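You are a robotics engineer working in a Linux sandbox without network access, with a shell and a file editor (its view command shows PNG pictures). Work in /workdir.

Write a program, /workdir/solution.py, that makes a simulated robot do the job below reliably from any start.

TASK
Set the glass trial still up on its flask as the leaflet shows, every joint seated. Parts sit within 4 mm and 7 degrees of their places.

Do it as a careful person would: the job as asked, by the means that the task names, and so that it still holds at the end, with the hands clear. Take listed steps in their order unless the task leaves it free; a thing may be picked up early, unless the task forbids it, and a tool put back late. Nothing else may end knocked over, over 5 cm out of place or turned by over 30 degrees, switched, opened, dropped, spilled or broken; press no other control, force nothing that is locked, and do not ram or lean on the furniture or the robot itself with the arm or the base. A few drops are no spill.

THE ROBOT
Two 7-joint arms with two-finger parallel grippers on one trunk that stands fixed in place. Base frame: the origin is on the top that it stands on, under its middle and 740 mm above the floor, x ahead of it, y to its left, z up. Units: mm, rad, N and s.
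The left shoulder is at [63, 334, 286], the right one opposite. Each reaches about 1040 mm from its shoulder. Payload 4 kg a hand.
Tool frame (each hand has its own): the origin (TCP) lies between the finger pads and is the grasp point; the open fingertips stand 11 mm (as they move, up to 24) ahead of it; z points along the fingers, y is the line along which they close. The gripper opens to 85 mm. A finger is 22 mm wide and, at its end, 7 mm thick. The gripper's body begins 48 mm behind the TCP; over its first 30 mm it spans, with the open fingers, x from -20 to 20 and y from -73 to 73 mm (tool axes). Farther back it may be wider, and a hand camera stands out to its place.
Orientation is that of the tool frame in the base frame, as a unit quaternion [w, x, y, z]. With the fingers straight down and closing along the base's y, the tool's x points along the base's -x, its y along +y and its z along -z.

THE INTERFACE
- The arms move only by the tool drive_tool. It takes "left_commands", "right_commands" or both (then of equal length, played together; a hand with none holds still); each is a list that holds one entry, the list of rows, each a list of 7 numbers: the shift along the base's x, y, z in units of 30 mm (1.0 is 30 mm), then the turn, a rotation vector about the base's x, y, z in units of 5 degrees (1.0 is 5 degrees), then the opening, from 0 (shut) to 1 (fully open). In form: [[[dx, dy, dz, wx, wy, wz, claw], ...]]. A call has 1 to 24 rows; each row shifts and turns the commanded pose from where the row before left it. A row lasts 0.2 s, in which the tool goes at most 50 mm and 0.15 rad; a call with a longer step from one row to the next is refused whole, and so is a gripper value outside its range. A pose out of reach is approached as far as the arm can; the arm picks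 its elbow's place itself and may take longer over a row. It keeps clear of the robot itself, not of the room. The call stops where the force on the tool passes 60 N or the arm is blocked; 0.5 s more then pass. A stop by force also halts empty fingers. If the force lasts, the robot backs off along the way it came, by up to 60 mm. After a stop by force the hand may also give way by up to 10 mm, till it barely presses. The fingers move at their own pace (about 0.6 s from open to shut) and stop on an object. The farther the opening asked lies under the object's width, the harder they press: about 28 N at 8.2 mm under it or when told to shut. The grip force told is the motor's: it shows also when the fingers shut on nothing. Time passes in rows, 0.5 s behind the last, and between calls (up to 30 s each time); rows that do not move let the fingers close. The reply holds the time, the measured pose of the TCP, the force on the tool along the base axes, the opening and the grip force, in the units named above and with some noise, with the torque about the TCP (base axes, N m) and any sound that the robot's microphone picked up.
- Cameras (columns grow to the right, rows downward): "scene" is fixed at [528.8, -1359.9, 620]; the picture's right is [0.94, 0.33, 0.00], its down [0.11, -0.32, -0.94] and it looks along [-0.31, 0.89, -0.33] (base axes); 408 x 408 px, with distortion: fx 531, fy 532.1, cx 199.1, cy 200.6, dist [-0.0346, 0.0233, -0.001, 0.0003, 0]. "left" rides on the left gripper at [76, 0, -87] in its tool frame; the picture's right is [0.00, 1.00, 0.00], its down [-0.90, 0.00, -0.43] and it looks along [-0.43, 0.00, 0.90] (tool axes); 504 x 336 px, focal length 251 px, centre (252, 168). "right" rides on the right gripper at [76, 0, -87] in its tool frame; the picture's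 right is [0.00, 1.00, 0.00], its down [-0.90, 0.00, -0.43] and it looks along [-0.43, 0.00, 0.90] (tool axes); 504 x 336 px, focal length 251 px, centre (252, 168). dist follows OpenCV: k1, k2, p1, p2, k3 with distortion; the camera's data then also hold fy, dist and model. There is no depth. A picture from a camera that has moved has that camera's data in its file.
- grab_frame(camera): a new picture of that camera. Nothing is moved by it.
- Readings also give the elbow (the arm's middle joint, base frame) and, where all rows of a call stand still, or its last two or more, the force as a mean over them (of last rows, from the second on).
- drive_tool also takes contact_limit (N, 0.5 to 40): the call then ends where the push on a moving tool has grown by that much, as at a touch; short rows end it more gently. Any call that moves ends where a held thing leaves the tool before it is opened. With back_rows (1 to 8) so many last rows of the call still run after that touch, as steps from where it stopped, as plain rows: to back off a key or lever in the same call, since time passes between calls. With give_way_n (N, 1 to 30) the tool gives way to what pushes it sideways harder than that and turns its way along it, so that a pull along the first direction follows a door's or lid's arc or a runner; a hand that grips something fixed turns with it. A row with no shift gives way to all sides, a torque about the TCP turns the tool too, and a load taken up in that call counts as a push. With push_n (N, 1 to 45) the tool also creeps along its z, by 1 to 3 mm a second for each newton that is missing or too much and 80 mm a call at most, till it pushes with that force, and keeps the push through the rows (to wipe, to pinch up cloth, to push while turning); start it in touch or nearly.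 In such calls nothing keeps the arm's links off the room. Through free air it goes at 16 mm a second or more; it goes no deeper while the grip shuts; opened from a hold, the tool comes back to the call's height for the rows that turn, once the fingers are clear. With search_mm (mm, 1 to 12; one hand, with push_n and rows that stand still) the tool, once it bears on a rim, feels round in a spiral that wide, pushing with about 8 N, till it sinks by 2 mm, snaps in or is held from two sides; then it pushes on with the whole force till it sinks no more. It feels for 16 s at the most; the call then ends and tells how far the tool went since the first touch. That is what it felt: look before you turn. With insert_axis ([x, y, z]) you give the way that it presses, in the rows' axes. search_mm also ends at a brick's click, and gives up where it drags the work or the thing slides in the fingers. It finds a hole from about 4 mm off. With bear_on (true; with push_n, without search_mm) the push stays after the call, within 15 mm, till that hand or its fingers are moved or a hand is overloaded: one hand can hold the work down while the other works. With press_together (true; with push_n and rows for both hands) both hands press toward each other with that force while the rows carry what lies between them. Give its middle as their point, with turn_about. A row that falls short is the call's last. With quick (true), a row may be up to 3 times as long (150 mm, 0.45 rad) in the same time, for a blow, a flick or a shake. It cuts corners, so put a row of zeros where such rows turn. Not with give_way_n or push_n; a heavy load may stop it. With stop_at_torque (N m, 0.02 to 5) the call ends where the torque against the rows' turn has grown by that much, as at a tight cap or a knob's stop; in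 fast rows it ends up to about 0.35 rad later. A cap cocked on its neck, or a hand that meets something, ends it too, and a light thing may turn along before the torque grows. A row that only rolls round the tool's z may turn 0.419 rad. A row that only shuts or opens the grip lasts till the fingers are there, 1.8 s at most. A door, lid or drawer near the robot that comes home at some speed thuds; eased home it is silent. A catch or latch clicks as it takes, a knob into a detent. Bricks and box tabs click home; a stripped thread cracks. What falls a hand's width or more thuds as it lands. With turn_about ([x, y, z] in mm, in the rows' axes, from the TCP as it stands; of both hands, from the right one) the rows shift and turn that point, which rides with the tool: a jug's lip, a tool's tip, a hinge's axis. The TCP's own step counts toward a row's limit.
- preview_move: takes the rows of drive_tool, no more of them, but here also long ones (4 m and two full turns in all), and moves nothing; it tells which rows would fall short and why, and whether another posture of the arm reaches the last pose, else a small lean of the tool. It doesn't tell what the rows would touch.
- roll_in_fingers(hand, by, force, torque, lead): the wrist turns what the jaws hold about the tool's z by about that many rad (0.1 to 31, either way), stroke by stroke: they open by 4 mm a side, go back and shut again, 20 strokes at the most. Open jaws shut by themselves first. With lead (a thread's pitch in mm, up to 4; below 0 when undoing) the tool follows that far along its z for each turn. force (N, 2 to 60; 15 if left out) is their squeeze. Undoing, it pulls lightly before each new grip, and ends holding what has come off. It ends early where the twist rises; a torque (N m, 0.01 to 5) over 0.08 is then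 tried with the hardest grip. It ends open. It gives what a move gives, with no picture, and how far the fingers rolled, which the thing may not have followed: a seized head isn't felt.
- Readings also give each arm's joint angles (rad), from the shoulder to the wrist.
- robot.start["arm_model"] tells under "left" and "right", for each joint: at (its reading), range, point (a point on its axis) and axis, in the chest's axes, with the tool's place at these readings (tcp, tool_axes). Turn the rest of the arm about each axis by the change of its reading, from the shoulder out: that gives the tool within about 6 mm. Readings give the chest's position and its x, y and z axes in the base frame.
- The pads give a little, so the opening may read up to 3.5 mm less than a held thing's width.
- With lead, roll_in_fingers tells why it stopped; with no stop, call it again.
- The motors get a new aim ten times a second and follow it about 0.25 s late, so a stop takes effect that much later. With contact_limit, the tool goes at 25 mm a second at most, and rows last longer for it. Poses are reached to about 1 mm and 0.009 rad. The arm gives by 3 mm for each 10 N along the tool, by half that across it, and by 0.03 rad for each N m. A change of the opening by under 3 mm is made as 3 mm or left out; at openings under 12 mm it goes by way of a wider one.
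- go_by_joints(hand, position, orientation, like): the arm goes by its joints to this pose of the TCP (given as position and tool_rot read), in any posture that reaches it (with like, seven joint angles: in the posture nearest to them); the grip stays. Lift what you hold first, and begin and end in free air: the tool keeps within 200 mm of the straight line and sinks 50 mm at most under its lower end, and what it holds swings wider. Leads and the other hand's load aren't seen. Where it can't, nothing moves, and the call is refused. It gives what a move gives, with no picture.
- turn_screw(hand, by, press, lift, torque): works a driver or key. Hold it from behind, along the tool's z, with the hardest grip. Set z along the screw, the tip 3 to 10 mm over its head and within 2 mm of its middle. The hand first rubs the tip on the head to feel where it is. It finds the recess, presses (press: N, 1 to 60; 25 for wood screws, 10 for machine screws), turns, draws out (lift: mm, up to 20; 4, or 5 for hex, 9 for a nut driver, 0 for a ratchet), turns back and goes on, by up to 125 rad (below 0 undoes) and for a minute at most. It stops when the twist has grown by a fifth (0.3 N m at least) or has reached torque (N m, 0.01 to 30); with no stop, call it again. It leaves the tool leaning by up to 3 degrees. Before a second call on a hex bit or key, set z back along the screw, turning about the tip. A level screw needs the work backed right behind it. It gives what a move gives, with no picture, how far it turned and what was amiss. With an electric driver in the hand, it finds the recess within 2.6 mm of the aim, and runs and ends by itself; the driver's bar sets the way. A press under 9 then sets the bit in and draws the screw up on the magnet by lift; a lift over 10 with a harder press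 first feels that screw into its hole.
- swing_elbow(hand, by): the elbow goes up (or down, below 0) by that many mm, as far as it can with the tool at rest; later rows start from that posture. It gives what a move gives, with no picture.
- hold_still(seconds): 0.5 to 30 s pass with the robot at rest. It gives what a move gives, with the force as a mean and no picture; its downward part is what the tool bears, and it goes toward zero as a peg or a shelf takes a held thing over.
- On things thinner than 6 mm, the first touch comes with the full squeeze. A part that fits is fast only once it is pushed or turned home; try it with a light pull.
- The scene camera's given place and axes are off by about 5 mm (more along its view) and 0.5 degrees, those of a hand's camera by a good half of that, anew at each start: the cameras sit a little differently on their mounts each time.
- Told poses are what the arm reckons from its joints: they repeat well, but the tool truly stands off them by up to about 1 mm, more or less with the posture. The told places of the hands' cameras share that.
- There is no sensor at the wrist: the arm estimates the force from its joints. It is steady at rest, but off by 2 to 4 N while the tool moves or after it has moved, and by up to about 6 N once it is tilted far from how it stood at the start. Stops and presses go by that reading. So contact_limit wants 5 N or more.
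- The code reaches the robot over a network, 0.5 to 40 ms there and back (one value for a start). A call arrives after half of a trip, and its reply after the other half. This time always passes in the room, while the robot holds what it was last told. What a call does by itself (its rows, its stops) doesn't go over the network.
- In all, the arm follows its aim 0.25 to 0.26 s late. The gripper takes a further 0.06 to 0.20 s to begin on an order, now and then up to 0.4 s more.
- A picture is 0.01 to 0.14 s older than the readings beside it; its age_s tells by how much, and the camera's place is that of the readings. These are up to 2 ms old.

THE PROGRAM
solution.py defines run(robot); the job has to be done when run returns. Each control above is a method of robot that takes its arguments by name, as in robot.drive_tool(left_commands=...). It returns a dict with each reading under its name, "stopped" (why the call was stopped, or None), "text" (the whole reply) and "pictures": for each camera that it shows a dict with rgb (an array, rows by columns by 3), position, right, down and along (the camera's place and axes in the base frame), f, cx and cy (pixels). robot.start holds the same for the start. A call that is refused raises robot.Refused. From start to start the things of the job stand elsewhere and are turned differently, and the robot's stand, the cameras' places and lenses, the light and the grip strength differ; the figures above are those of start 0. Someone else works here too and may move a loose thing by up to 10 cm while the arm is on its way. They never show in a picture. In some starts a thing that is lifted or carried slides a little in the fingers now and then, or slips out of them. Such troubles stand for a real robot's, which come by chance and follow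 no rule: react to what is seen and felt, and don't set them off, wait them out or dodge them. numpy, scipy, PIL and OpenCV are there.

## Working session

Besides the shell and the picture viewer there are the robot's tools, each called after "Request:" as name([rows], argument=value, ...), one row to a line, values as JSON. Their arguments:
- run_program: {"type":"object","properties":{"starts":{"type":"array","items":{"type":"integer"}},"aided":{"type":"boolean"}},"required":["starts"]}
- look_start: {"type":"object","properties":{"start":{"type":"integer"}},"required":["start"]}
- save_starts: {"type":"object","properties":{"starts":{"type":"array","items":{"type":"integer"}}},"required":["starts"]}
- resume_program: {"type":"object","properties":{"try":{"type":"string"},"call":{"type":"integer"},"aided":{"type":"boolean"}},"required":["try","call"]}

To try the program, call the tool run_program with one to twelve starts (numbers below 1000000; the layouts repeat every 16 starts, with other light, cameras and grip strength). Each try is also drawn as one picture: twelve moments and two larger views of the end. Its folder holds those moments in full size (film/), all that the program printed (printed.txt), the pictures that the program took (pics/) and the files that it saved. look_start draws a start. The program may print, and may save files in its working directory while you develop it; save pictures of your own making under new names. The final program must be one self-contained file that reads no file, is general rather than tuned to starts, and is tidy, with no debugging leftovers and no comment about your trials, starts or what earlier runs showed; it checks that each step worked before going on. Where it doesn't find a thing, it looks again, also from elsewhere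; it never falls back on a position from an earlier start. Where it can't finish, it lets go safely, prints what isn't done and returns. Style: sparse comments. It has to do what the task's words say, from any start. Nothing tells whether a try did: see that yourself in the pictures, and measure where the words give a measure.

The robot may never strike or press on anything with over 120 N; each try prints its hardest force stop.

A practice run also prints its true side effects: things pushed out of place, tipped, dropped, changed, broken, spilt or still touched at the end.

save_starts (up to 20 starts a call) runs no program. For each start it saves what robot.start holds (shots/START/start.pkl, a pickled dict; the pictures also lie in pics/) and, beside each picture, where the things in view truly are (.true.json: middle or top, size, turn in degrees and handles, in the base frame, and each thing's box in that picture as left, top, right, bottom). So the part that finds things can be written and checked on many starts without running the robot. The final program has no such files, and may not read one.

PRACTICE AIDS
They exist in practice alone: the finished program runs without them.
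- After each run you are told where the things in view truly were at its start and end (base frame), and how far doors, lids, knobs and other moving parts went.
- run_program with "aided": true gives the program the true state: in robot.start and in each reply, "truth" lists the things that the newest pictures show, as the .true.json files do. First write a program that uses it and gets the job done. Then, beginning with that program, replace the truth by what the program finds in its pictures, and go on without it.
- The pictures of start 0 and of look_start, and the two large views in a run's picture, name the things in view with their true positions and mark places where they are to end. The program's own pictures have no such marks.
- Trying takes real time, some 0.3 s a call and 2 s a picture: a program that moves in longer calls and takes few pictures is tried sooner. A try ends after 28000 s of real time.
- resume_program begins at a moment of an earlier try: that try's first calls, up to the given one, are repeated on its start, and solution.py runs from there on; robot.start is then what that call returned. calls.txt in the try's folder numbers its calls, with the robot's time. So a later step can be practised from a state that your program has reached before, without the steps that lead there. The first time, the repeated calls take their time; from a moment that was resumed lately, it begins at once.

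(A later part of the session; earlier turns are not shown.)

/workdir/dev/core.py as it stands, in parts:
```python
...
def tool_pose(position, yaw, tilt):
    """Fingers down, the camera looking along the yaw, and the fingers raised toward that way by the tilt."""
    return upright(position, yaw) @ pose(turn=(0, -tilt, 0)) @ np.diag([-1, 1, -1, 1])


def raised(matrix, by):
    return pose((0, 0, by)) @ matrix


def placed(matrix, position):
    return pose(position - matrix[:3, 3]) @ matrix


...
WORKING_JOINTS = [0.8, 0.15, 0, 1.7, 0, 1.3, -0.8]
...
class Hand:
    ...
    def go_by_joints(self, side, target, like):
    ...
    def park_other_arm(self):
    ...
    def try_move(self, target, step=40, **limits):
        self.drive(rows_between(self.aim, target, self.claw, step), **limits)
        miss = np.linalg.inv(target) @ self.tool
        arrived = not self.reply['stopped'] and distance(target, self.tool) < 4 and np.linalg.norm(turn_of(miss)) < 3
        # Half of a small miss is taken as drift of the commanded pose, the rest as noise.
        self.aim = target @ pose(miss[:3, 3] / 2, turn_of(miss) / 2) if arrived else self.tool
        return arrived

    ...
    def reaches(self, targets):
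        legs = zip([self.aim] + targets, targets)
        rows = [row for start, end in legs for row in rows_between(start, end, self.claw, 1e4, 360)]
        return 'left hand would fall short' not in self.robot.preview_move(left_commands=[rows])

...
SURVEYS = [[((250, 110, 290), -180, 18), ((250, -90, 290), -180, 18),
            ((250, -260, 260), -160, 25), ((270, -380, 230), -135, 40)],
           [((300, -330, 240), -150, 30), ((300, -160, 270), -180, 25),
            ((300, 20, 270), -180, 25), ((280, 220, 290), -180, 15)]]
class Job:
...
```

```bash
cd /workdir && sed -n 381,730p dev/core.py
```

```text
        self.aim = self.tool

    def look(self):
        return View(self.robot.grab_frame(camera='left')['pictures']['left'], self.mount)

    def look_from(self, position, yaw, tilt):
        self.try_move(tool_pose(position, yaw, tilt))
        return self.look()


# The job

SURVEYS = [[((250, 110, 290), -180, 18), ((250, -90, 290), -180, 18),
            ((250, -260, 260), -160, 25), ((270, -380, 230), -135, 40)],
           [((300, -330, 240), -150, 30), ((300, -160, 270), -180, 25),
            ((300, 20, 270), -180, 25), ((280, 220, 290), -180, 15)]]


class Job:
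    def __init__(self, robot):
        self.hand = Hand(robot)
        self.flask = None
        self.places = {}
        self.seated = set()
        self.holding = None
        self.hole = None
        self.held = None  # the held part's frame in the tool's, less its spin
        self.spin = 0
        self.misses = 0

    def seat_of(self, part):
        if isinstance(part.seat, Part):
            return upright(self.places[part.seat][:3, 3] + (0, 0, part.seat.height), yaw_of(self.flask))
        return self.flask @ pose(part.seat)

    def on_flask(self, where):
        return distance(where, self.flask, 2) < 60

    @property
    def ceiling(self):
        tops = [where[2, 3] + part.height for part, where in self.places.items() if self.on_flask(where)]
        return max(tops, default=CENTRE_NECK[2])

    @property
    def lane(self):
        """The x at which the hand travels along the bench, in front of the racks and the flask."""
        return self.flask[0, 3] + 125

    def rise(self):
        """Brings the fingertips above all that stands on the flask."""
        self.hand.try_move(raised(self.hand.aim, max(self.ceiling + 42 - self.hand.aim[2, 3], 0)))

    def clear_out(self):
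        """Brings the hand up and out to the lane."""
        hand = self.hand
        x, y, z = hand.aim[:3, 3]
        near_flask = distance(hand.aim, self.flask, 2) < 110
        height = max(z, self.ceiling + 42 if near_flask else 190)
        if height > z + 1:
            hand.try_move(raised(hand.aim, height - z), 20)
        if x < self.lane - 10:
            aside = 0 if near_flask else np.clip(self.flask[1, 3] - y, -50, 50)
            hand.try_move(placed(hand.aim, (self.lane, y + aside, height)))

    def survey(self, stations):
        self.hand.claw = 1.0
        return [self.hand.look_from(*station) for station in stations]

    def find_flask(self):
        """The camera is not calibrated yet, so each picture is searched by itself."""
        for stations in SURVEYS:
            views = self.survey(stations)
            finds = []
            for view in views:
                for where, _ in search([view], CLAMPED_NECK, 0, 1):
                    where = fit_spin([view], CLAMPED_NECK, SIDE_NECKS + CONTROL_BOX, where, 180)
                    finds.append(fit([view], CLAMPED_NECK + SIDE_NECKS, where, (3, 3, 3, 0, 0, 2)))
            where, match = max(finds, key=lambda find: find[1], default=(None, 0))
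            if match > SEEN and self.calibrate(upright((*where[:2, 3], 0), yaw_of(where))):
                return views
        raise Trouble('the flask was not found')

    def calibrate(self, flask):
        """Finds the flask's exact place and the camera's seat on its mount from the necks, seen from four sides."""
        views = [self.hand.look_from(apply(flask, CENTRE_NECK) + (0, 0, height), yaw, tilt) for height, yaw, tilt
                 in ((55, WORKING_YAW, 25), (65, WORKING_YAW, 0), (55, -180, 20), (65, -230, 0))]

        def misfit(x):
            errors = []
            for view in views:
                view.camera = view.told @ pose(x[:3], x[3:6])
            for view, neck, pixel in sightings:
                errors.extend(view.pixels(apply(flask @ upright(x[6:9], x[9]), neck)) - pixel)
            return np.r_[errors, x / (3, 3, 6, 0.3, 0.3, 0.3, 20, 20, 0.5, 20)]

        for doubt in ((7, 7, 5, 0, 0, 3), (4, 4, 2, 0, 0, 2)):
            sightings = []
            for view in views:
                rough, _ = fit([view], CLAMPED_NECK + SIDE_NECKS, flask, doubt)
                for neck in NECKS:
                    where, match = fit([view], rim(0), rough @ pose(neck), (1.5, 1.5, 0, 0, 0, 0))
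                    if match > SEEN:
                        sightings.append((view, neck, view.pixels(where[:3, 3])))
            x = least_squares(misfit, np.zeros(10), loss='cauchy').x
            agreeing = (abs(misfit(x)[:-10]).reshape(-1, 2).max(1) < 1.5).sum()
            flask = upright((*apply(flask, x[6:9])[:2], 0), yaw_of(flask) + x[9])
        self.hand.mount, self.flask = pose(x[:3], x[3:6]), flask
        return agreeing >= 8

    def find_parts(self, views):
        for view in views:
            view.camera = view.told @ self.hand.mount
        finds = [(match, part, where) for part in LEAFLET_ORDER if part not in self.places
                 for where, match in search(views, part.shown, part.rack)]
        for match, part, where in sorted(finds, key=lambda find: -find[0]):
            taken = any(distance(where, other, 2) < 25 for other in self.places.values())
            if match > SEEN and part not in self.places and not taken and not self.on_flask(where):
                where = where @ upright(yaw=yaw_of(self.flask))
                if part.marks:
                    near = [view for view in views if view.shows(where[:3, 3])]
                    where = fit_spin(near, part.shown, part.marks, where, 90 if part is COLD_FINGER else 180)
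                self.places[part] = where

    def locate(self, part):
        for stations in SURVEYS:
            if part not in self.places:
                self.clear_out()
                self.find_parts(self.survey(stations))
        if part not in self.places:
            raise Trouble(f'the {part.name} was not found')

    def grasp_pose(self, part, yaw, tilt):
        where = self.places[part]
        return tool_pose(apply(where, (0, 0, part.grip)), yaw_of(where) + yaw, tilt) @ pose((0, 0, -8))

    def choose_grasp(self, part):
        """The sockets have eight flats, so the yaw changes by eighths of a turn."""
        square = 45 * round(wrap(yaw_of(self.flask) - yaw_of(self.places[part])) / 45)
        for margin, turn, tilt in product((8, 0), (0, -45, 45, -90), part.tilts):
            grasp = self.grasp_pose(part, part.yaw + square + turn, tilt)
            around = [pose(np.multiply(margin, way)) @ grasp for way in ((-1, -1, 0), (-1, 1, 0), (0, 0, -1))]
            if self.hand.reaches([placed(grasp, self.hand.aim[:3, 3]), raised(grasp, part.length + 36), *around]):
                return part.yaw + square + turn, tilt
        raise Trouble('it is out of reach')

    def grasp(self, part):
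        hand = self.hand
        self.clear_out()
        x, y, _ = self.places[part][:3, 3]
        height = self.ceiling + 42 if self.on_flask(self.places[part]) else 200
        hand.claw = (part.width + 22) / 85
        hand.try_move(tool_pose((self.lane, max(y, self.flask[1, 3] - 140), height), WORKING_YAW, 0))
        choice = self.choose_grasp(part)
        above = raised(self.grasp_pose(part, *choice), 50)
        if above[2, 3] < height - 10:
            hand.try_move(placed(above, (x + 20, y + np.clip(hand.aim[1, 3] - y, -40, 40), height)))
        hand.move(above)
        view = hand.look()
        where, match = fit([view], part.shown, self.places[part], (3, 3, 0, 0, 0, 0))
        if match < SEEN:
            del self.places[part]
            raise Trouble('it is not where it was seen')
        if part.marks:
            where = fit_spin([view], part.shown, part.marks, where, 9)
        self.places[part] = where
        target = self.grasp_pose(part, *choice)
        hand.move(raised(target, 30))
        if not hand.try_move(target, 10, contact_limit=10):
            raise Trouble('the fingers met something on the way down')
        hand.set_opening(0)
        if abs(hand.width - part.width) > 3:
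            hand.set_opening(part.width + 22)
            raise Trouble('the grip is not right')
        self.holding, self.misses = part, 0
        self.spin = wrap(yaw_of(where) - yaw_of(hand.tool))
        self.held = np.linalg.inv(hand.tool) @ where @ upright(yaw=-self.spin)
        self.held[1, 3] = 0
        if not self.on_flask(where):
            self.hole = where
        del self.places[part]

    def release(self, socket):
        hand, part = self.hand, self.holding
        hand.press()
        hand.set_opening(part.width + 10)
        self.holding = None
        self.places[part] = socket
        hand.try_move(raised(hand.aim, 45), 15)

    def carry(self, target, step=40, **limits):
        """Moves the held part's frame to the target."""
        self.hand.try_move(target @ np.linalg.inv(self.held), step, **limits)
        if self.hand.width < self.holding.width - 3.5:
            self.holding = None
            raise Trouble('it slipped out of the fingers')

    def inspect(self):
        """Measures, over the bare bench, how the part sits in the fingers."""
        hand, part = self.hand, self.holding
        self.clear_out()
        spot = self.lane + 30 + 20 * (self.misses % 3), self.flask[1, 3] - 50, part.length + 115
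        self.carry(upright(spot, WORKING_YAW))
        view = hand.look()
        solids = part.shown + part.stem
        marks = moved(part.marks, upright(yaw=self.spin))
        where, match = fit([view], solids + marks, hand.tool @ self.held, (3, 0.8, 3, 1, 3, 0), part.grip)
        if match < FAINT:
            raise Trouble('it is not seen clearly in the fingers')
        self.held = np.linalg.inv(hand.tool) @ where
        if part.marks:
            turned = fit_spin([view], solids, part.marks, where @ upright(yaw=self.spin), 30)
            self.spin = wrap(yaw_of(turned) - yaw_of(where))
            off_flat = wrap(self.spin + WORKING_YAW, 45)
            if part is not COLD_FINGER and abs(off_flat) < 5:
                self.spin -= off_flat
        return self.crown_in_hand(view)

    def crown_in_hand(self, view):
        where, _ = fit([view], self.holding.crown, self.hand.tool @ self.held, (0, 1, 3, 0, 0, 0))
        return np.linalg.inv(self.hand.tool) @ where

    def insert(self, socket):
        hand, part = self.hand, self.holding
        crown = self.inspect()
        on_flask = self.on_flask(socket)
        seat = socket @ upright(yaw=WORKING_YAW if on_flask and not part.marks else -self.spin)
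        over = raised(seat, part.length + 14 + (self.ceiling - seat[2, 3] if on_flask else 40))
        self.carry(placed(over, (self.lane + 20, *over[1:3, 3])))
        self.carry(over)
        self.carry(raised(seat, part.length + 6), 20)
        if distance(self.crown_in_hand(hand.look()), crown) > 1.3:
            self.carry(over, 20)
            raise Trouble('it slid in the fingers')
        self.carry(raised(seat, -6), 5, contact_limit=8)
        height = (hand.tool @ self.held)[2, 3]
        if abs(height - seat[2, 3]) > 3:
            hand.try_move(raised(hand.aim, over[2, 3] - height), 10)
            raise Trouble('it did not go home')
        self.release(socket)

    def check_seated(self, part):
        hand, seat = self.hand, self.seat_of(part)
        views = [hand.look()]
        where, match = fit(views, part.crown, seat, (2, 2, 0, 0, 0, 0))
        if part.marks or match < SEEN:
            self.rise()
            views.append(hand.look_from((*apply(seat, (30, 0, 0))[:2], hand.aim[2, 3]), yaw_of(seat) - 180, 25))
            where, match = fit(views, part.crown, seat, (2, 2, 0, 0, 0, 0))
        if match < FAINT:
            del self.places[part]
            raise Trouble('it is not in its socket')
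        if part.marks:
            where = fit_spin(views, part.shown, part.marks, where, 30)
        self.places[part] = where
        if distance(where, seat) > 3 or abs(wrap(yaw_of(where) - yaw_of(seat))) > 3.5:
            raise Trouble('it sits askew')

    def set_up(self, part):
        for _ in range(10):
            if not self.holding:
                self.locate(part)
            try:
                if self.holding and self.misses % 4 == 3:
                    self.insert(self.hole)  # back to the rack, for a fresh grip
                if not self.holding:
                    self.grasp(part)
                    self.hand.move(raised(self.hand.aim, part.length + 12), 10)
                self.insert(self.seat_of(part))
                self.check_seated(part)
                self.seated.add(part)
                return
            except Trouble as trouble:
                self.misses += 1
                print(f'{part.name}: {trouble}')
        raise Trouble(f'the {part.name} could not be seated')

    def square_up(self, part):
        """Twists a round part in its socket, eased up a little so that it doesn't drag the part under it along."""
        hand, seat = self.hand, self.places[part]
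        station = tool_pose(apply(seat, (-20, 30, 80)), yaw_of(seat) - 180, 40)
        for _ in range(5):
            self.rise()
            hand.try_move(raised(station, 24))
            hand.try_move(station)
            spin = SPIN_GAUGES[part](hand.look(), seat)
            if abs(spin) <= 3:
                return
            print(f'{part.name}: it is turned by {spin:.0f} degrees')
            self.places[part] = seat @ upright(yaw=spin)
            with suppress(Trouble):
                self.grasp(part)
                gripped = hand.tool @ self.held
                for lift, turn in (4, 0), (4, -spin), (0, -spin):
                    self.carry(gripped @ upright((0, 0, lift), turn), 2)
                self.release(seat)
            self.places[part] = seat
        self.seated.discard(part)

    def check_whole(self):
        """Looks from the front whether the top of each stack stands where seated joints put it."""
        self.clear_out()
        facing = yaw_of(self.flask) - 180
        views = self.survey([(apply(self.flask, (120, 40 * side, 280)), facing + 15 * side, 40) for side in (-1, 1)])
        for part in THERMOMETER, STOPPER, COLD_FINGER:
            seat = self.seat_of(part)
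            where, match = fit(views, part.crown + part.marks, seat, (1, 2, 2, 0, 0, 0))
            if match < FAINT or distance(where, seat) > 4:
                self.seated.discard(part)

    def let_go(self):
        """Puts a held part back in its rack, or failing that lays it on the bench, and draws the hand away."""
        hand = self.hand
        if self.holding:
            with suppress(Trouble):
                self.insert(self.hole)
        if self.holding:
            self.clear_out()
            leaning = tool_pose((self.lane + 30, self.flask[1, 3] + 150, hand.aim[2, 3]), WORKING_YAW, -45)
            hand.try_move(leaning)
            hand.try_move(placed(leaning, (*leaning[:2, 3], 30)), 10, contact_limit=8)
            hand.set_opening(50)
        if self.flask is not None:
            self.clear_out()


def run(robot):
    job = Job(robot)
    try:
        job.hand.park_other_arm()
        job.hand.go_by_joints('left', tool_pose(*SURVEYS[0][0]), WORKING_JOINTS)
        job.find_parts(job.find_flask())
        for part in LEAFLET_ORDER:
            job.set_up(part)
            if part in SPIN_GAUGES:
                job.square_up(part)
        job.check_whole()
    except (Trouble, robot.Refused) as trouble:
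        print(f'Stopped: {trouble}')
    with suppress(robot.Refused):
        job.let_go()
    missing = [part.name for part in LEAFLET_ORDER if part not in job.seated]
    print('Not done: ' + ', '.join(missing) if missing else 'The still is set up.')
```

```bash
cd /workdir && ls runs | tail -45; cat dev/b.sh; cat dev/hook.py; cat dev/e13.py
```

```text
021_start64
021_start65
021_start66
021_start67
021_start72
021_start74
021_start79
021_start80
021_start81
021_start83
022_start84
022_start85
022_start86
022_start87
022_start88
022_start89
022_start90
022_start91
022_start92
022_start93
022_start94
022_start95
023_start100
023_start101
023_start102
023_start103
023_start104
023_start105
023_start106
023_start107
023_start96
023_start97
023_start98
023_start99
024_start105
025_start105
026_start105
027_start105
028_start105
029_start0
029_start1
029_start2
029_start3
029_start5
029_start6
cd /workdir; cat dev/core.py dev/hook.py > solution.py; python3 -m py_compile solution.py && echo built


import sys as _sys, json as _json
np.set_printoptions(precision=1, suppress=True, linewidth=200)
_LOG = open('log.txt', 'w')
def _log(*a): print(*a, file=_LOG, flush=True)
_MID={'thermometer adapter':(0,0,2),'thermometer':(0,0,-16),'feed funnel':(1.5,0,26),'stopper':(0,0,-1.5),'packed column':(0,0,16),'still head':(6,0,18),'cold finger':(0,0,1)}
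_ST={'part':None,'truth':None,'n':0}
def _who(n=2):
    f=_sys._getframe(n); o=[]
    while f and len(o)<2:
        if f.f_code.co_name not in('drive','try_move','move','carry','<listcomp>','look','look_from','set_opening','<lambda>') and not f.f_code.co_name.startswith('_'): o.append(f.f_code.co_name)
        f=f.f_back
    return o[0] if o else ''
def _tr():
    T=[t for t in (_ST['truth'] or []) if t['name']==_ST['part']]
    return f" | true {np.array(T[0]['centre'])-_MID[T[0]['name']]} y{T[0]['yaw']-90:.0f} t{T[0]['tilt']}" if T else ''
def _ps(w): return f"{w[:3,3]} yaw {yaw_of(w):.1f} lean {np.degrees(w[:2,2])} "
_fit,_spin=fit,fit_spin
def fit(*a,**k):
    w,m=_fit(*a,**k); c=_who()
    if c not in('search','calibrate','search_lying'): _log('    fit',c,_ps(w),f'm {m:.2f} moved {w[:3,3]-a[2][:3,3]}',_tr())
    return w,m
def fit_spin(*a,**k):
    w=_spin(*a,**k); _log('    spin',_who(),f'{yaw_of(w):.1f} from {yaw_of(a[3]):.1f}',_tr()); return w
class _R:
    def __init__(s,r): s._r=r; s.start=r.start; s.Refused=r.Refused
    def __getattr__(s,n):
        f=getattr(s._r,n)
        def _g(**k):
            _ST['n']+=1
            try: r=f(**k)
            except s.Refused as e: _log('REFUSED',n,e); raise
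            if r.get('truth'): _ST['truth']=r['truth']
            if n=='preview_move': _log('  preview',r['text'][:130]); return r
            if n=='grab_frame': _log(f"  #{_ST['n']} PIC",_who()); return r
            ex=[l[:110] for l in r['text'].split('\n') if not l.startswith(('left','right','chest','clock','pictures','truth'))]
            _log(f"  #{_ST['n']} {r['clock']:.0f}s {_who()} {r['left_position']} F{r['left_force']} w{r['left_gripper_width']}",*ex)
            return r
        return _g
def _wrap(name,after=None):
    f=getattr(Job,name)
    def _g(s,*a,**k):
        if name=='set_up': _ST['part']=a[0].name; _log('=====',a[0].name)
        try: r=f(s,*a,**k)
        except Trouble as e: _log('!! TROUBLE',name,e); raise
        if after: after(s)
        return r
    setattr(Job,name,_g)
_wrap('calibrate',lambda s:_log('CAL mount',s.hand.mount[:3,3],'flask',_ps(s.flask)))
_wrap('find_parts',lambda s:[_log('FOUND',p.name,_ps(w)) for p,w in s.places.items()])
for _n in('set_up','grasp','insert','check_seated'): _wrap(_n)
_run=run
def run(robot): _run(_R(robot))
def _gauge(f):
    def _g(*a):
        r=f(*a); _log('    scale',round(float(r)),_tr()); return r
    return _g
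for _p in list(SPIN_GAUGES): SPIN_GAUGES[_p]=_gauge(SPIN_GAUGES[_p])

import pickle as _pk
def run(robot):
    robot=_R(robot); job=Job(robot); hand=job.hand
    hand.park_other_arm(); hand.go_by_joints('left', tool_pose(*SURVEYS[0][0]), WORKING_JOINTS)
    job.find_parts(job.find_flask())
    g=np.random.default_rng(int(robot.start['left_position'][0]*10)+int(robot.start['left_position'][1]*10)%97)
    for part in LEAFLET_ORDER:
        y0=job.places[part][1,3]
        job.grasp(part); hand.move(raised(hand.aim, part.length + 12), 10); job.clear_out()
        at=(g.uniform(235,285),g.uniform(*sorted((y0,-200)))+g.uniform(-30,30),part.length+g.uniform(110,200))
        job.carry(upright(at,WORKING_YAW))
        hand.set_opening(part.width+15); job.holding=None
        print(part.name,np.round(at),[l[:80] for l in hand.reply['text'].split('\n') if not l.startswith(('left','right','chest','clock','pictures','truth'))])
    job.clear_out(); hand.claw=1.0; D=[]
    for st in [((300,-450,270),-135,0),((300,-250,290),-180,-5),((300,-50,290),-180,-5),((300,150,290),-180,-5)]+SURVEYS[0]:
        hand.try_move(tool_pose(*st)); r=robot.grab_frame(camera='left')
        D.append(dict(st=st,pic=r['pictures']['left'],truth=r['truth'],mount=hand.mount,flask=job.flask))
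    _pk.dump(D,open('data.pkl','wb'))
```

```bash
cd /workdir && cat dev/lie_eval.py; d=$(ls -d runs/*105* | head -1); echo $d; cat $d/printed.txt; tail -60 $d/calls.txt | cut -c1-220
```

```text
import sys,glob,pickle,time,numpy as np
sys.path.insert(0,'/workdir/dev')
from core import *
from multiprocessing import Pool
cv2.setNumThreads(1)
def lying(position, heading): return upright(position, heading) @ pose(turn=(0, 90, 0))
def whole(p):
    s=p.crown+p.body+p.stem
    if p in(FUNNEL,COLUMN,HEAD): s=[band(WHITE,p.height-23,10.3,p.height,12.3)]+p.body+p.stem
    return s
def fit_lying(views,p,g): return fit(views,whole(p),g,(2,4,4,5,5,0),(p.height-p.length)/2)
def search_lying(views,p):
    finds=[]
    for h in range(0,360,10):
        t=lying((0,0,0),h)
        finds+=[(w@t,m) for w,m in search(views,moved(whole(p),t),7 if p is THERMOMETER else 14,1)]
    return [fit_lying([v for v in views if v.shows(w[:3,3])] or views,p,w) for w,_ in sorted(finds,key=lambda f:-f[1])[:3]]
def one(a):
    f,k,sel=a; p=LEAFLET_ORDER[k]; D=pickle.load(open(f,'rb'))
    views=[View(d['pic'],d['mount']) for d in D[sel]]
    T=[t for d in D for t in d['truth'] if t['name']==p.name]
    t0=time.time()
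    o=f"{f.split('/')[-2][4:]} {p.name[-8:]:8} "+(f"true {np.array(T[0]['centre'])} t{T[0]['tilt']}" if T else 'none')
    for name,F in(('rack',search(views,p.shown,p.rack)),('stand',search(views,p.shown,p.length)),('lie',search_lying(views,p))):
        w,m=max(F,key=lambda f:f[1]); c=apply(w,(0,0,(p.height-p.length)/2))
        o+=f" | {name} {m:.2f} d{np.linalg.norm(c-T[0]['centre']) if T else 0:.0f}"+(f" t{np.degrees(np.arccos(w[2,2])):.0f}" if name=='lie' else '')
    return o+f' {time.time()-t0:.0f}s'
if __name__=='__main__':
    for l in Pool(4).map(one,[(f,k,slice(0,4)) for f in sorted(glob.glob('/workdir/runs/029_*/data.pkl')) for k in range(7)]): print(l)
runs/023_start105
still head: it slid in the fingers
still head: it is not seen clearly in the fingers
still head: it is not seen clearly in the fingers
still head: it slipped out of the fingers
Stopped: the still head was not found
Not done: still head, cold finger
129 163.4 s drive_tool
130 164.6 s drive_tool
131 165.8 s drive_tool
132 166.9 s drive_tool
133 168.2 s drive_tool
134 170.3 s drive_tool
135 170.3 s grab_frame
136 171.8 s drive_tool
137 173.1 s drive_tool
138 174.8 s drive_tool
139 174.8 s grab_frame
140 177.2 s drive_tool
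141 178.9 s drive_tool
142 179.8 s drive_tool
143 180.9 s drive_tool
144 180.9 s grab_frame
145 181.9 s drive_tool
146 184.0 s drive_tool
147 186.0 s drive_tool
148 186.0 s preview_move
149 188.7 s drive_tool
150 189.6 s drive_tool
151 189.6 s grab_frame
152 190.4 s drive_tool
153 192.1 s drive_tool
154 193.2 s drive_tool
155 194.5 s drive_tool
156 195.6 s drive_tool
157 196.7 s drive_tool
158 198.6 s drive_tool
159 198.6 s grab_frame
160 200.8 s drive_tool
161 202.9 s drive_tool
162 204.7 s drive_tool
163 204.7 s grab_frame
164 205.9 s drive_tool
165 207.2 s drive_tool
166 208.9 s drive_tool
167 208.9 s grab_frame
168 209.9 s drive_tool
169 209.9 s grab_frame
170 210.9 s drive_tool
171 210.9 s grab_frame
172 213.1 s drive_tool
173 216.2 s drive_tool
174 216.2 s grab_frame
175 217.9 s drive_tool
176 217.9 s grab_frame
177 219.6 s drive_tool
178 219.6 s grab_frame
179 221.1 s drive_tool
180 221.1 s grab_frame
181 222.8 s drive_tool
182 222.8 s grab_frame
183 224.3 s drive_tool
184 224.3 s grab_frame
185 226.1 s drive_tool
186 226.1 s grab_frame
187 227.9 s drive_tool
188 227.9 s grab_frame
```

```bash
cd /workdir && ls runs/023_start105 runs/023_start105/pics | tr '\n' ' ' | cut -c1-2500; echo; sed -n 108,130p runs/023_start105/calls.txt; cat dev/mont.py
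```

```text
runs/023_start105: calls.txt film film.png pics printed.txt solution.py  runs/023_start105/pics: 000_left.json 000_left.png 000_right.json 000_right.png 000_scene.json 000_scene.png 006_left.json 006_left.png 008_left.json 008_left.png 010_left.json 010_left.png 013_left.json 013_left.png 015_left.json 015_left.png 018_left.json 018_left.png 020_left.json 020_left.png 022_left.json 022_left.png 030_left.json 030_left.png 039_left.json 039_left.png 044_left.json 044_left.png 050_left.json 050_left.png 057_left.json 057_left.png 066_left.json 066_left.png 071_left.json 071_left.png 077_left.json 077_left.png 082_left.json 082_left.png 091_left.json 091_left.png 100_left.json 100_left.png 105_left.json 105_left.png 111_left.json 111_left.png 114_left.json 114_left.png 121_left.json 121_left.png 130_left.json 130_left.png 135_left.json 135_left.png 140_left.json 140_left.png 145_left.json 145_left.png 152_left.json 152_left.png 161_left.json 161_left.png 165_left.json 165_left.png 171_left.json 171_left.png 179_left.json 179_left.png 187_left.json 187_left.png 192_left.json 192_left.png 196_left.json 196_left.png 198_left.json 198_left.png 200_left.json 200_left.png 204_left.json 204_left.png 206_left.json 206_left.png 208_left.json 208_left.png 210_left.json 210_left.png 212_left.json 212_left.png 215_left.json 215_left.png 217_left.json 217_left.png 219_left.json 219_left.png 

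108 139.6 s grab_frame
109 141.1 s drive_tool
110 142.4 s drive_tool
111 143.3 s drive_tool
112 143.3 s grab_frame
113 145.7 s drive_tool
114 147.3 s drive_tool
115 148.2 s drive_tool
116 149.6 s drive_tool
117 149.6 s grab_frame
118 150.3 s drive_tool
119 152.8 s drive_tool
120 153.5 s drive_tool
121 153.5 s grab_frame
122 155.7 s drive_tool
123 158.4 s drive_tool
124 158.4 s preview_move
125 160.0 s drive_tool
126 160.9 s drive_tool
127 160.9 s grab_frame
128 161.7 s drive_tool
129 163.4 s drive_tool
130 164.6 s drive_tool
import sys,cv2,numpy as np
out=sys.argv[1]; cols=int(sys.argv[2]); sc=float(sys.argv[3]); fl=sys.argv[4]=='1'
ims=[cv2.imread(f) for f in sys.argv[5:]]
ims=[cv2.resize(i[::-1,::-1] if fl else i,None,fx=sc,fy=sc,interpolation=cv2.INTER_CUBIC) for i in ims]
h=max(i.shape[0] for i in ims);w=max(i.shape[1] for i in ims)
W=np.zeros((h*((len(ims)+cols-1)//cols),w*cols,3),np.uint8)
for k,i in enumerate(ims):
    cv2.putText(i,sys.argv[5+k].split('/')[-1][:-4],(3,14),0,.5,(0,255,255),1)
    W[h*(k//cols):h*(k//cols)+i.shape[0],w*(k%cols):w*(k%cols)+i.shape[1]]=i
cv2.imwrite('/workdir/pics/'+out+'.png',W)
```

```bash
cd /workdir && python3 dev/mont.py m1 3 1.0 1 $(for n in 179 187 192 196 198 200; do echo runs/023_start105/pics/${n}_left.png; done)
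```

```text
(no output)
```

View /workdir/pics/m1.png

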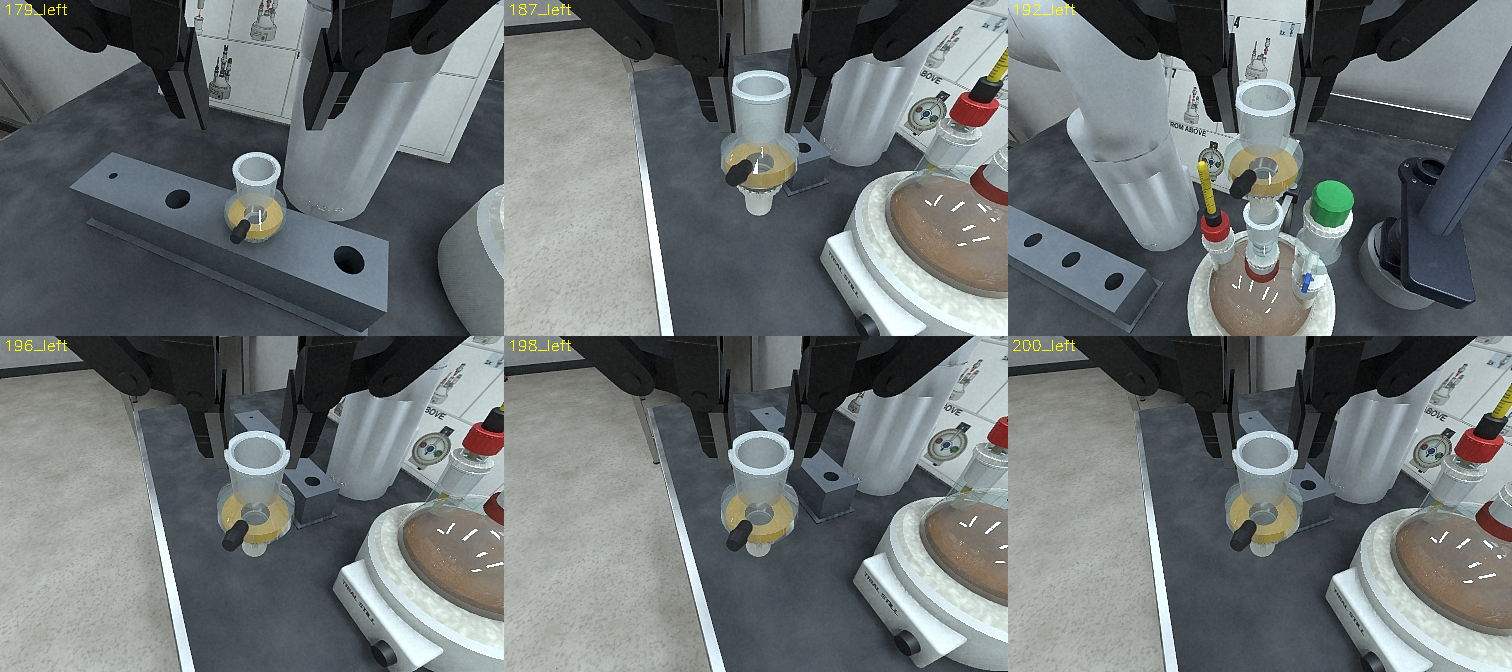

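```bash
cd /workdir && ls -d runs/* | wc -l; grep -H . runs/0[01]*/printed.txt runs/02[0-3]*/printed.txt 2>/dev/null | grep -E "slipped|slid|not seen|not found|not where|grip is not|met something|go home|askew|not in its" | sed 's/runs\///; s/\/printed.txt//' | cut -c1-110 | tail -70
```

```text
181
014_start7:stopper: it was not found
014_start7:stopper: it was not found
014_start7:stopper: it was not found
014_start7:stopper: it was not found
014_start8:feed funnel: it did not go home
014_start8:feed funnel: it did not go home
014_start8:feed funnel: it did not go home
014_start8:feed funnel: it did not go home
014_start8:feed funnel: it did not go home
014_start8:feed funnel: it did not go home
014_start8:feed funnel: it did not go home
014_start8:feed funnel: it did not go home
014_start8:feed funnel: it did not go home
014_start8:feed funnel: it did not go home
014_start9:thermometer adapter: it did not go home
014_start9:thermometer: it did not go home
014_start9:stopper: it did not go home
014_start9:packed column: it did not go home
014_start9:still head: it did not go home
014_start9:cold finger: it did not go home
015_start37:feed funnel: it slid in the fingers
016_start51:packed column: it slid in the fingers
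016_start53:feed funnel: it did not go home
016_start55:cold finger: it sits askew
016_start56:packed column: it slid in the fingers
016_start57:thermometer: it slid in the fingers
016_start59:thermometer adapter: it slid in the fingers
016_start59:cold finger: it slid in the fingers
017_start61:still head: it slid in the fingers
017_start63:thermometer: INJECTED askew
017_start65:thermometer: INJECTED askew
017_start65:feed funnel: it slid in the fingers
017_start65:still head: it slid in the fingers
017_start67:thermometer: INJECTED askew
017_start68:thermometer adapter: it slid in the fingers
017_start68:feed funnel: it slid in the fingers
017_start69:feed funnel: it slid in the fingers
017_start69:packed column: it slid in the fingers
017_start69:cold finger: it sits askew
017_start71:thermometer: INJECTED askew
018_start74:thermometer adapter: it slid in the fingers
018_start74:feed funnel: it slid in the fingers
018_start74:feed funnel: it slid in the fingers
018_start74:feed funnel: it slid in the fingers
018_start74:feed funnel: it slid in the fingers
018_start74:feed funnel: it slid in the fingers
018_start74:still head: it slid in the fingers
018_start74:cold finger: it slid in the fingers
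018_start81:thermometer adapter: it slid in the fingers
018_start81:thermometer: it slid in the fingers
021_start65:feed funnel: it slid in the fingers
021_start74:cold finger: it sits askew
021_start81:thermometer adapter: it slid in the fingers
021_start81:feed funnel: it slid in the fingers
022_start85:cold finger: it sits askew
022_start85:cold finger: it sits askew
022_start89:still head: it slid in the fingers
022_start89:still head: it slid in the fingers
022_start89:still head: it slid in the fingers
022_start92:feed funnel: it slid in the fingers
022_start95:thermometer adapter: it did not go home
023_start103:thermometer: it slid in the fingers
023_start103:still head: it slid in the fingers
023_start105:still head: it slid in the fingers
023_start105:still head: it is not seen clearly in the fingers
023_start105:still head: it is not seen clearly in the fingers
023_start105:still head: it slipped out of the fingers
023_start105:Stopped: the still head was not found
023_start99:packed column: it slid in the fingers
023_start99:still head: it slid in the fingers
```

```bash
cd /workdir && cat > dev/e14.py <<'EOF'

def run(robot):
    job=Job(robot); hand=job.hand
    hand.park_other_arm(); hand.go_by_joints('left', tool_pose(*SURVEYS[0][0]), WORKING_JOINTS)
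    print([np.round(r,2).tolist() for r in robot.start['arm_model']['left']['range']])
    def go(*a):
        ok=hand.try_move(tool_pose(*a)); print(a,ok,np.round(hand.reply['left_joint angles'],2).tolist(),hand.reply['left_elbow'],hand.reply['stopped'])
    for y in (-100,-200,0):
        go((290,y,200),-180,0)
        go((290,y,200),-270,0)
        go((290,y,150),-270,-60)
        go((290,y,60),-270,-60)
        go((290,y,200),-270,-60)
        go((290,y,200),-180,0)
        go((290,y,200),-112,30)
    go((290,0,200),-90,0)
    go((290,0,150),-90,-60)
    go((290,0,60),-90,-60)
    go((290,0,200),-90,0)
    go((290,0,200),-180,0)
    for y in (-520,-450,-380,-300,-150,0,150,300):
        o=[]
        for x in (215,320):
            s=''
            for yaw in range(-280,-70,20):
                t=tool_pose((x,y,26),yaw,0)
                s+='#' if hand.reaches([placed(t,hand.aim[:3,3]),raised(t,100),t]) else '.'
            o.append(s)
        print(y,*o)
EOF
cat dev/core.py dev/e14.py > solution.py
```

```text
(no output)
```

Request:
run_program(starts=[0])

```text
start 0: the program ran to its end; ended at 85 s after 204 calls; force stops 0; side effects: none; picture: runs/030_start0/film.png
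truly, at the start (base frame, mm): packed column middle [165.0, 137.0, 66.0], turned 90.0 degrees; still head middle [171.0, -371.0, 68.0], turned 90.0 degrees; cold finger middle [165.0, 5.0, 51.0], turned 90.0 degrees; thermometer adapter middle [165.0, 71.0, 52.0], turned 90.0 degrees; thermometer middle [165.0, -502.0, 81.0], turned 90.0 degrees; feed funnel middle [166.0, -437.0, 76.0], turned 90.0 degrees; stopper middle [165.0, -305.0, 49.0], turned 90.0 degrees
truly, at the end (base frame, mm): packed column middle [165.0, 137.0, 66.0], turned 90.0 degrees; still head middle [171.0, -371.0, 68.0], turned 90.0 degrees; cold finger middle [165.0, 5.0, 51.0], turned 90.0 degrees; thermometer adapter middle [165.0, 71.0, 52.0], turned 90.0 degrees; thermometer middle [165.0, -502.0, 81.0], turned 90.0 degrees; feed funnel middle [166.0, -437.0, 76.0], turned 90.0 degrees; stopper middle [165.0, -305.0, 49.0], turned 90.0 degrees; trial still leaflet middle [-173.0, -340.0, 133.0], turned 87.0 degrees
, 200), -270, -60) True [-0.16, 0.86, -1.15, 2.36, 0.25, -0.35, 0.78] [369.0, 388.1, 565.9] None
((290, -100, 200), -180, 0) True [1.46, 0.55, 0.6, 1.55, -0.33, 1.14, -0.79] [91.0, 108.1, 642.1] None
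((290, -100, 200), -112, 30) True [1.25, 0.46, 0.65, 1.88, -0.98, 0.99, -1.24] [126.1, 152.1, 661.0] None
((290, -200, 200), -180, 0) True [1.44, 0.76, 0.59, 1.16, -0.4, 1.33, -0.89] [104.0, 39.8, 588.0] None
((290, -200, 200), -270, 0) True [1.26, 0.72, 0.2, 1.16, -0.14, 1.28, 0.51] [151.0, 66.9, 601.9] None
((290, -200, 150), -270, -60) True [0.1, 1.22, -1.25, 2.17, -0.4, -0.55, 1.55] [451.9, 301.1, 434.9] None
((290, -200, 60), -270, -60) True [0.11, 1.47, -1.16, 2.14, -0.21, -0.63, 1.6] [476.0, 291.8, 334.1] None
((290, -200, 200), -270, -60) True [0.08, 1.04, -1.28, 2.14, -0.5, -0.42, 1.5] [419.9, 312.9, 502.9] None
((290, -200, 200), -180, 0) True [0.74, 0.92, -1.03, 1.14, -2.37, -1.45, 1.5] [313.1, 113.0, 543.9] None
((290, -200, 200), -112, 30) True [0.34, 0.82, -1.07, 1.59, -2.68, -0.73, 0.57] [349.0, 238.1, 578.0] None
((290, 0, 200), -180, 0) True [0.16, 0.72, -1.33, 1.79, -2.4, -1.24, 1.44] [331.9, 297.0, 604.9] None
((290, 0, 200), -270, 0) True [0.14, 1.0, -1.66, 1.79, -2.15, -1.52, 2.77] [407.0, 292.0, 520.2] None
((290, 0, 150), -270, -60) True [-0.52, 1.68, -1.7, 2.52, -1.09, -0.8, 2.53] [416.9, 549.0, 244.9] None
((290, 0, 60), -270, -60) True [-0.58, 1.83, -1.35, 2.49, -0.75, -0.69, 2.56] [396.0, 563.0, 186.1] None
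((290, 0, 200), -270, -60) True [-0.57, 1.38, -1.7, 2.49, -1.2, -0.56, 2.44] [401.0, 561.9, 369.9] None
((290, 0, 200), -180, 0) True [0.14, 0.88, -1.53, 1.79, -2.24, -1.4, 1.29] [380.0, 297.2, 557.8] None
((290, 0, 200), -112, 30) True [-0.33, 0.86, -1.52, 2.04, -2.49, -0.76, 0.53] [353.0, 442.0, 565.9] None
((290, 0, 200), -90, 0) True [0.22, 0.6, -1.14, 1.79, -2.54, -1.14, 0.02] [288.9, 287.1, 636.1] None
((290, 0, 150), -90, -60) True [1.09, 1.13, -0.27, 1.02, -2.66, -2.05, 0.2] [238.8, -5.1, 467.2] None
((290, 0, 60), -90, -60) True [1.09, 1.28, -0.27, 1.0, -2.64, -1.94, 0.16] [250.1, -25.0, 407.9] None
((290, 0, 200), -90, 0) True [0.53, 0.4, -0.59, 1.81, -2.88, -1.0, 0.35] [201.0, 254.0, 675.1] None
((290, 0, 200), -180, 0) True [0.29, 0.53, -0.99, 1.79, -2.65, -1.09, 1.69] [262.1, 279.0, 652.2] None
-520 ........... ...........
-450 ........... ...........
-380 ........... ...........
-300 ########### .##########
-150 ########### ###########
0 ########### ###########
150 ########### ###########
300 ........... ###########
```

```bash
cd /workdir && head -8 runs/030_start0/printed.txt; ls dev
```

```text
[[-3.05, 3.05], [-2.2, 2.2], [-3.05, 3.05], [0.03, 2.53], [-3.05, 3.05], [-2.04, 2.04], [-3.05, 3.05]]
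((290, -100, 200), -180, 0) True [1.05, 0.52, -0.04, 1.52, 0.02, 1.1, -1.09] [167.9, 152.9, 652.0] None
((290, -100, 200), -270, 0) True [0.8, 0.56, -0.44, 1.52, 0.25, 1.12, 0.28] [216.9, 175.8, 643.9] None
((290, -100, 150), -270, -60) True [-0.07, 0.98, -1.0, 2.38, 0.3, -0.49, 0.85] [406.1, 361.1, 523.9] None
((290, -100, 60), -270, -60) True [0.03, 1.24, -0.81, 2.37, 0.41, -0.69, 0.98] [455.9, 327.0, 429.1] None
((290, -100, 200), -270, -60) True [-0.16, 0.86, -1.15, 2.36, 0.25, -0.35, 0.78] [369.0, 388.1, 565.9] None
((290, -100, 200), -180, 0) True [1.46, 0.55, 0.6, 1.55, -0.33, 1.14, -0.79] [91.0, 108.1, 642.1] None
((290, -100, 200), -112, 30) True [1.25, 0.46, 0.65, 1.88, -0.98, 0.99, -1.24] [126.1, 152.1, 661.0] None
b.sh
cam.py
core.py
core_v1.py
core_v2.py
core_v3.py
core_v4.py
e1.py
e10.py
e11.py
e12.py
e13.py
e14.py
e2.py
e3.py
e4.py
e5.py
e6.py
e7.py
e8.py
e9.py
fault.py
flute_data.py
flute_try.py
flute_try2.py
flutes.pkl
gauge_eval.py
hook.py
kin.py
lib.py
lie_eval.py
models.py
mont.py
mounts.pkl
off.py
plans.txt
pm.py
rect.py
scale_data.py
scale_eval.py
scales.pkl
stats.py
sum.py
t1.py
t2.py
t3.py
t4.py
t5.py
v1.py
v10.py
v11.py
v12.py
v13.py
v14.py
v15.py
v16.py
v17.py
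v18.py
v19.py
v2.py
v3.py
v4.py
v5.py
v6.py
v7.py
v8.py
v9.py
vis.py
zoom_stop.py
```

View /workdir/runs/030_start0/film.png

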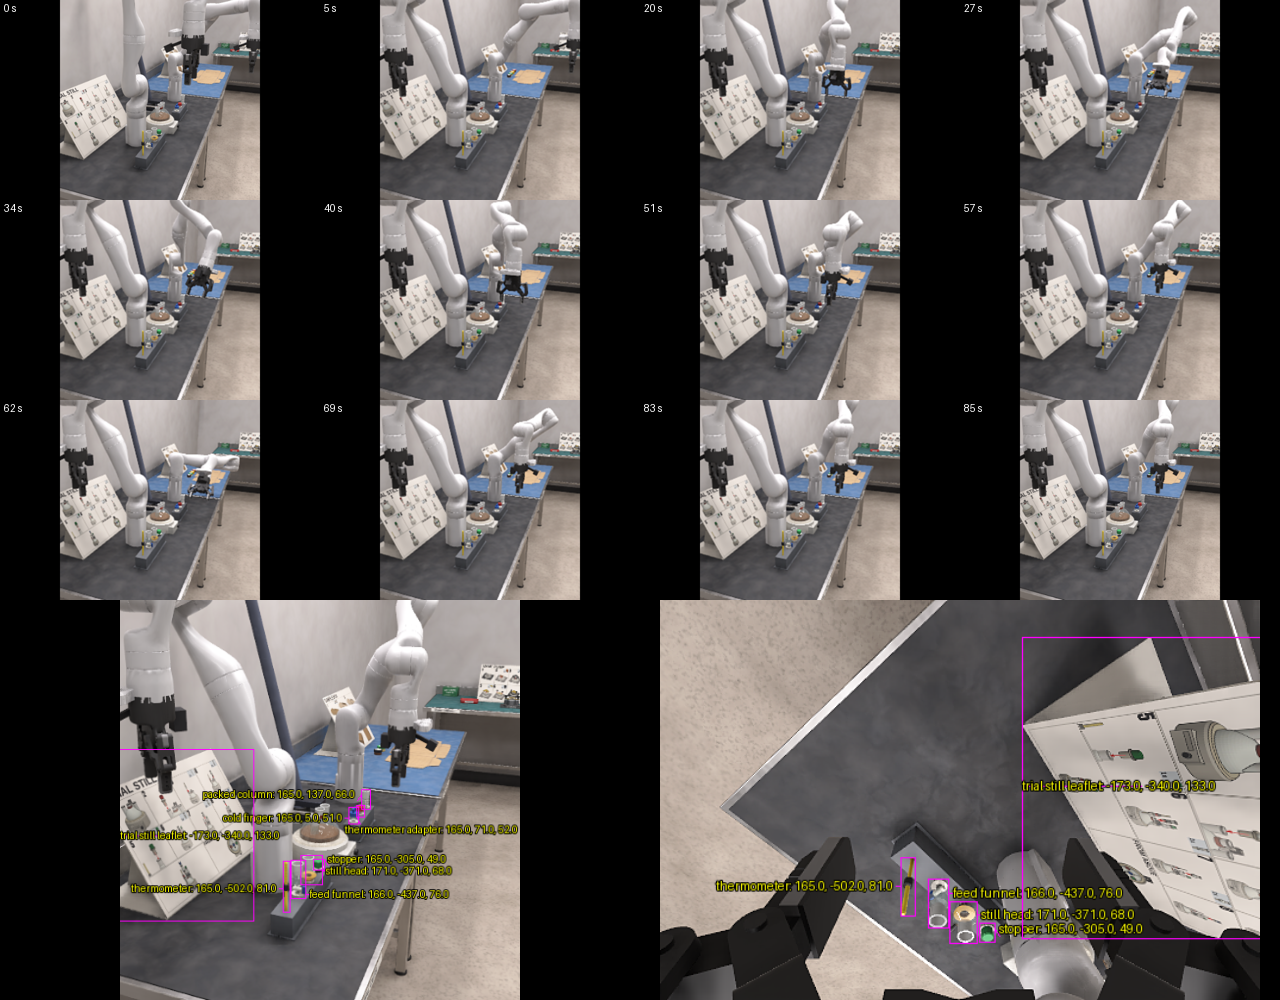

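```bash
cd /workdir && grep -h -A40 "===== still head" runs/021_start65/log.txt | cut -c1-170 | head -44; cat dev/kin.py | head -40
```

```text
===== still head
  #191 249s clear_out [115.9, -149.2, 275.9] F[0.1, 0.5, 0.5] w34.3
  #192 250s clear_out [240.9, -149.3, 274.9] F[0.2, 0.1, 0.6] w34.3
  #193 251s grasp [240.0, -289.8, 199.9] F[-0.4, 0.7, 0.7] w46.3
  preview every row is in reach
  #195 253s grasp [186.2, -331.0, 199.8] F[1.2, 0.5, 1.0] w46.3
  #196 254s grasp [169.4, -369.5, 161.9] F[0.0, 1.4, 0.4] w46.3
  #197 PIC grasp
    fit grasp [ 166.4 -369.7   50. ] yaw 0.0 lean [0. 0.]  m 0.63 moved [-0.7  1.1  0. ]  | true [ 165. -371.   50.] y0 t0
    spin grasp -0.3 from 0.0  | true [ 165. -371.   50.] y0 t0
  #198 255s grasp [168.6, -369.0, 143.1] F[-0.2, 1.1, 1.3] w46.3
  #199 257s grasp [169.4, -368.4, 112.2] F[1.2, 0.9, 1.2] w46.3
  #200 258s grasp [169.3, -368.4, 112.3] F[1.2, 1.0, 1.2] w24.5
  #201 259s set_up [169.7, -368.7, 148.9] F[-0.5, 0.3, 0.2] w24.5
  #202 261s clear_out [169.1, -368.7, 189.3] F[0.7, 0.6, 1.0] w24.5
  #203 263s clear_out [240.1, -319.0, 189.8] F[0.6, 1.4, 0.6] w24.5
  #204 265s inspect [271.1, -196.4, 200.6] F[-0.3, 0.5, -1.3] w24.5
  #205 PIC inspect
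    fit inspect [ 270.  -200.4  137.7] yaw -112.6 lean [-0.9 -0.6]  m 0.60 moved [ 0.  -1.3 -0.6]  | true [ 268. -196.  139.] y45 t1
    spin inspect 45.2 from 44.7  | true [ 268. -196.  139.] y45 t1
    fit crown_in_hand [ 270.  -200.4  137.7] yaw -112.6 lean [-0.9 -0.6]  m 0.63 moved [ 0. -0.  0.]  | true [ 268. -196.  139.] y45 t1
  #206 267s insert [265.7, -146.7, 334.1] F[0.5, 1.1, 0.4] w24.5
  #207 269s insert [119.9, -147.4, 333.9] F[0.7, 0.8, 0.3] w24.5
  #208 270s insert [121.0, -147.0, 289.1] F[0.1, 0.9, 1.0] w24.5
  #209 PIC insert
    fit crown_in_hand [ 116.1 -148.4  226.5] yaw -157.7 lean [-0.1  0. ]  m 0.61 moved [-0.2  0.4  0.3]  | true [ 116. -149.  227.] y0 t1
  #210 272s insert [120.8, -147.5, 258.2] F[0.5, 0.5, 2.3] w24.5 stopped in row 8 (left hand): the force on the tool changed by as much as was asked; the commanded pose n
  #211 274s press [120.8, -147.7, 258.2] F[0.9, 0.0, 2.4] w24.5
  #212 275s release [120.8, -147.8, 258.1] F[0.2, 1.0, 0.4] w34.3
  #213 276s release [120.6, -146.9, 304.2] F[0.7, 0.1, 0.8] w34.3
  #214 PIC check_seated
    fit check_seated [ 115.8 -149.1  196. ] yaw 0.0 lean [0. 0.]  m 0.71 moved [0.3 0.2 0. ]  | true [ 115. -149.  196.] y0 t0
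  #215 277s rise [120.7, -147.0, 303.9] F[0.7, 0.2, 0.8] w34.3
  #216 278s check_seated [145.5, -150.0, 303.6] F[0.2, 0.9, 1.2] w34.3
  #217 PIC check_seated
    fit check_seated [ 116.1 -149.1  196. ] yaw 0.0 lean [0. 0.]  m 0.72 moved [0.6 0.2 0. ]  | true [ 115. -149.  196.] y0 t0
    spin check_seated -0.3 from 0.0  | true [ 115. -149.  196.] y0 t0
===== cold finger
  #218 280s clear_out [241.0, -149.4, 303.4] F[0.2, 0.3, 0.1] w34.3
  #219 282s grasp [240.5, 5.3, 200.1] F[0.2, 0.3, 0.7] w46.3
  preview every row is in reach
import numpy as np,pickle
from scipy.spatial.transform import Rotation as Rot
S=pickle.load(open('/workdir/shots/0/start.pkl','rb'))
class Arm:
    def __init__(s,h):
        m=S['arm_model'][h]; s.at=np.array(m['at']); s.rng=np.array(m['range']); c=np.array([0,0,285.9])
        s.pt=np.array(m['point'])+c; s.ax=np.array(m['axis']); s.ax/=np.linalg.norm(s.ax,axis=1)[:,None]
        s.tcp=np.array(m['tcp'])+c; s.R=Rot.from_matrix(np.array(m['tool_axes']).T).as_matrix()
    def fk(s,q):
        R=np.eye(3);t=np.zeros(3);P=[];A=[]
        for i in range(7):
            P.append(R@s.pt[i]+t);A.append(R@s.ax[i])
            Ri=Rot.from_rotvec(A[-1]*(q[i]-s.at[i])).as_matrix()
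            t=Ri@(t-P[-1])+P[-1];R=Ri@R
        return R@s.tcp+t,R@s.R,np.array(P),np.array(A)
    def ik(s,p,R,q0,it=150):
        q=np.array(q0,float)
        for k in range(it):
            pp,RR,P,A=s.fk(q)
            e=np.r_[(p-pp)/300,Rot.from_matrix(R@RR.T).as_rotvec()]
            if np.linalg.norm(e)<1e-4: break
            J=np.vstack([np.cross(A,pp-P).T/300,A.T])
            fr=np.ones(7,bool)
            for _ in range(3):
                Jf=J*fr; dq=Jf.T@np.linalg.solve(Jf@Jf.T+1e-3*np.eye(6),e)
                bad=((q>=s.rng[:,1]-0.021)&(dq>0))|((q<=s.rng[:,0]+0.021)&(dq<0))
                if not (bad&fr).any(): break
                fr&=~bad
            dq*=min(1,0.3/max(1e-9,abs(dq).max()))
            q=np.clip(q+dq,s.rng[:,0]+0.02,s.rng[:,1]-0.02)
        return q,np.linalg.norm(e)
    def sols(s,p,R,n=30,seed=0):
        rg=np.random.default_rng(seed);o=[]
        for i in range(n):
            q,e=s.ik(p,R,rg.uniform(s.rng[:,0],s.rng[:,1])*0.8,60)
            if e<1e-3: o.append(q)
        return o
```

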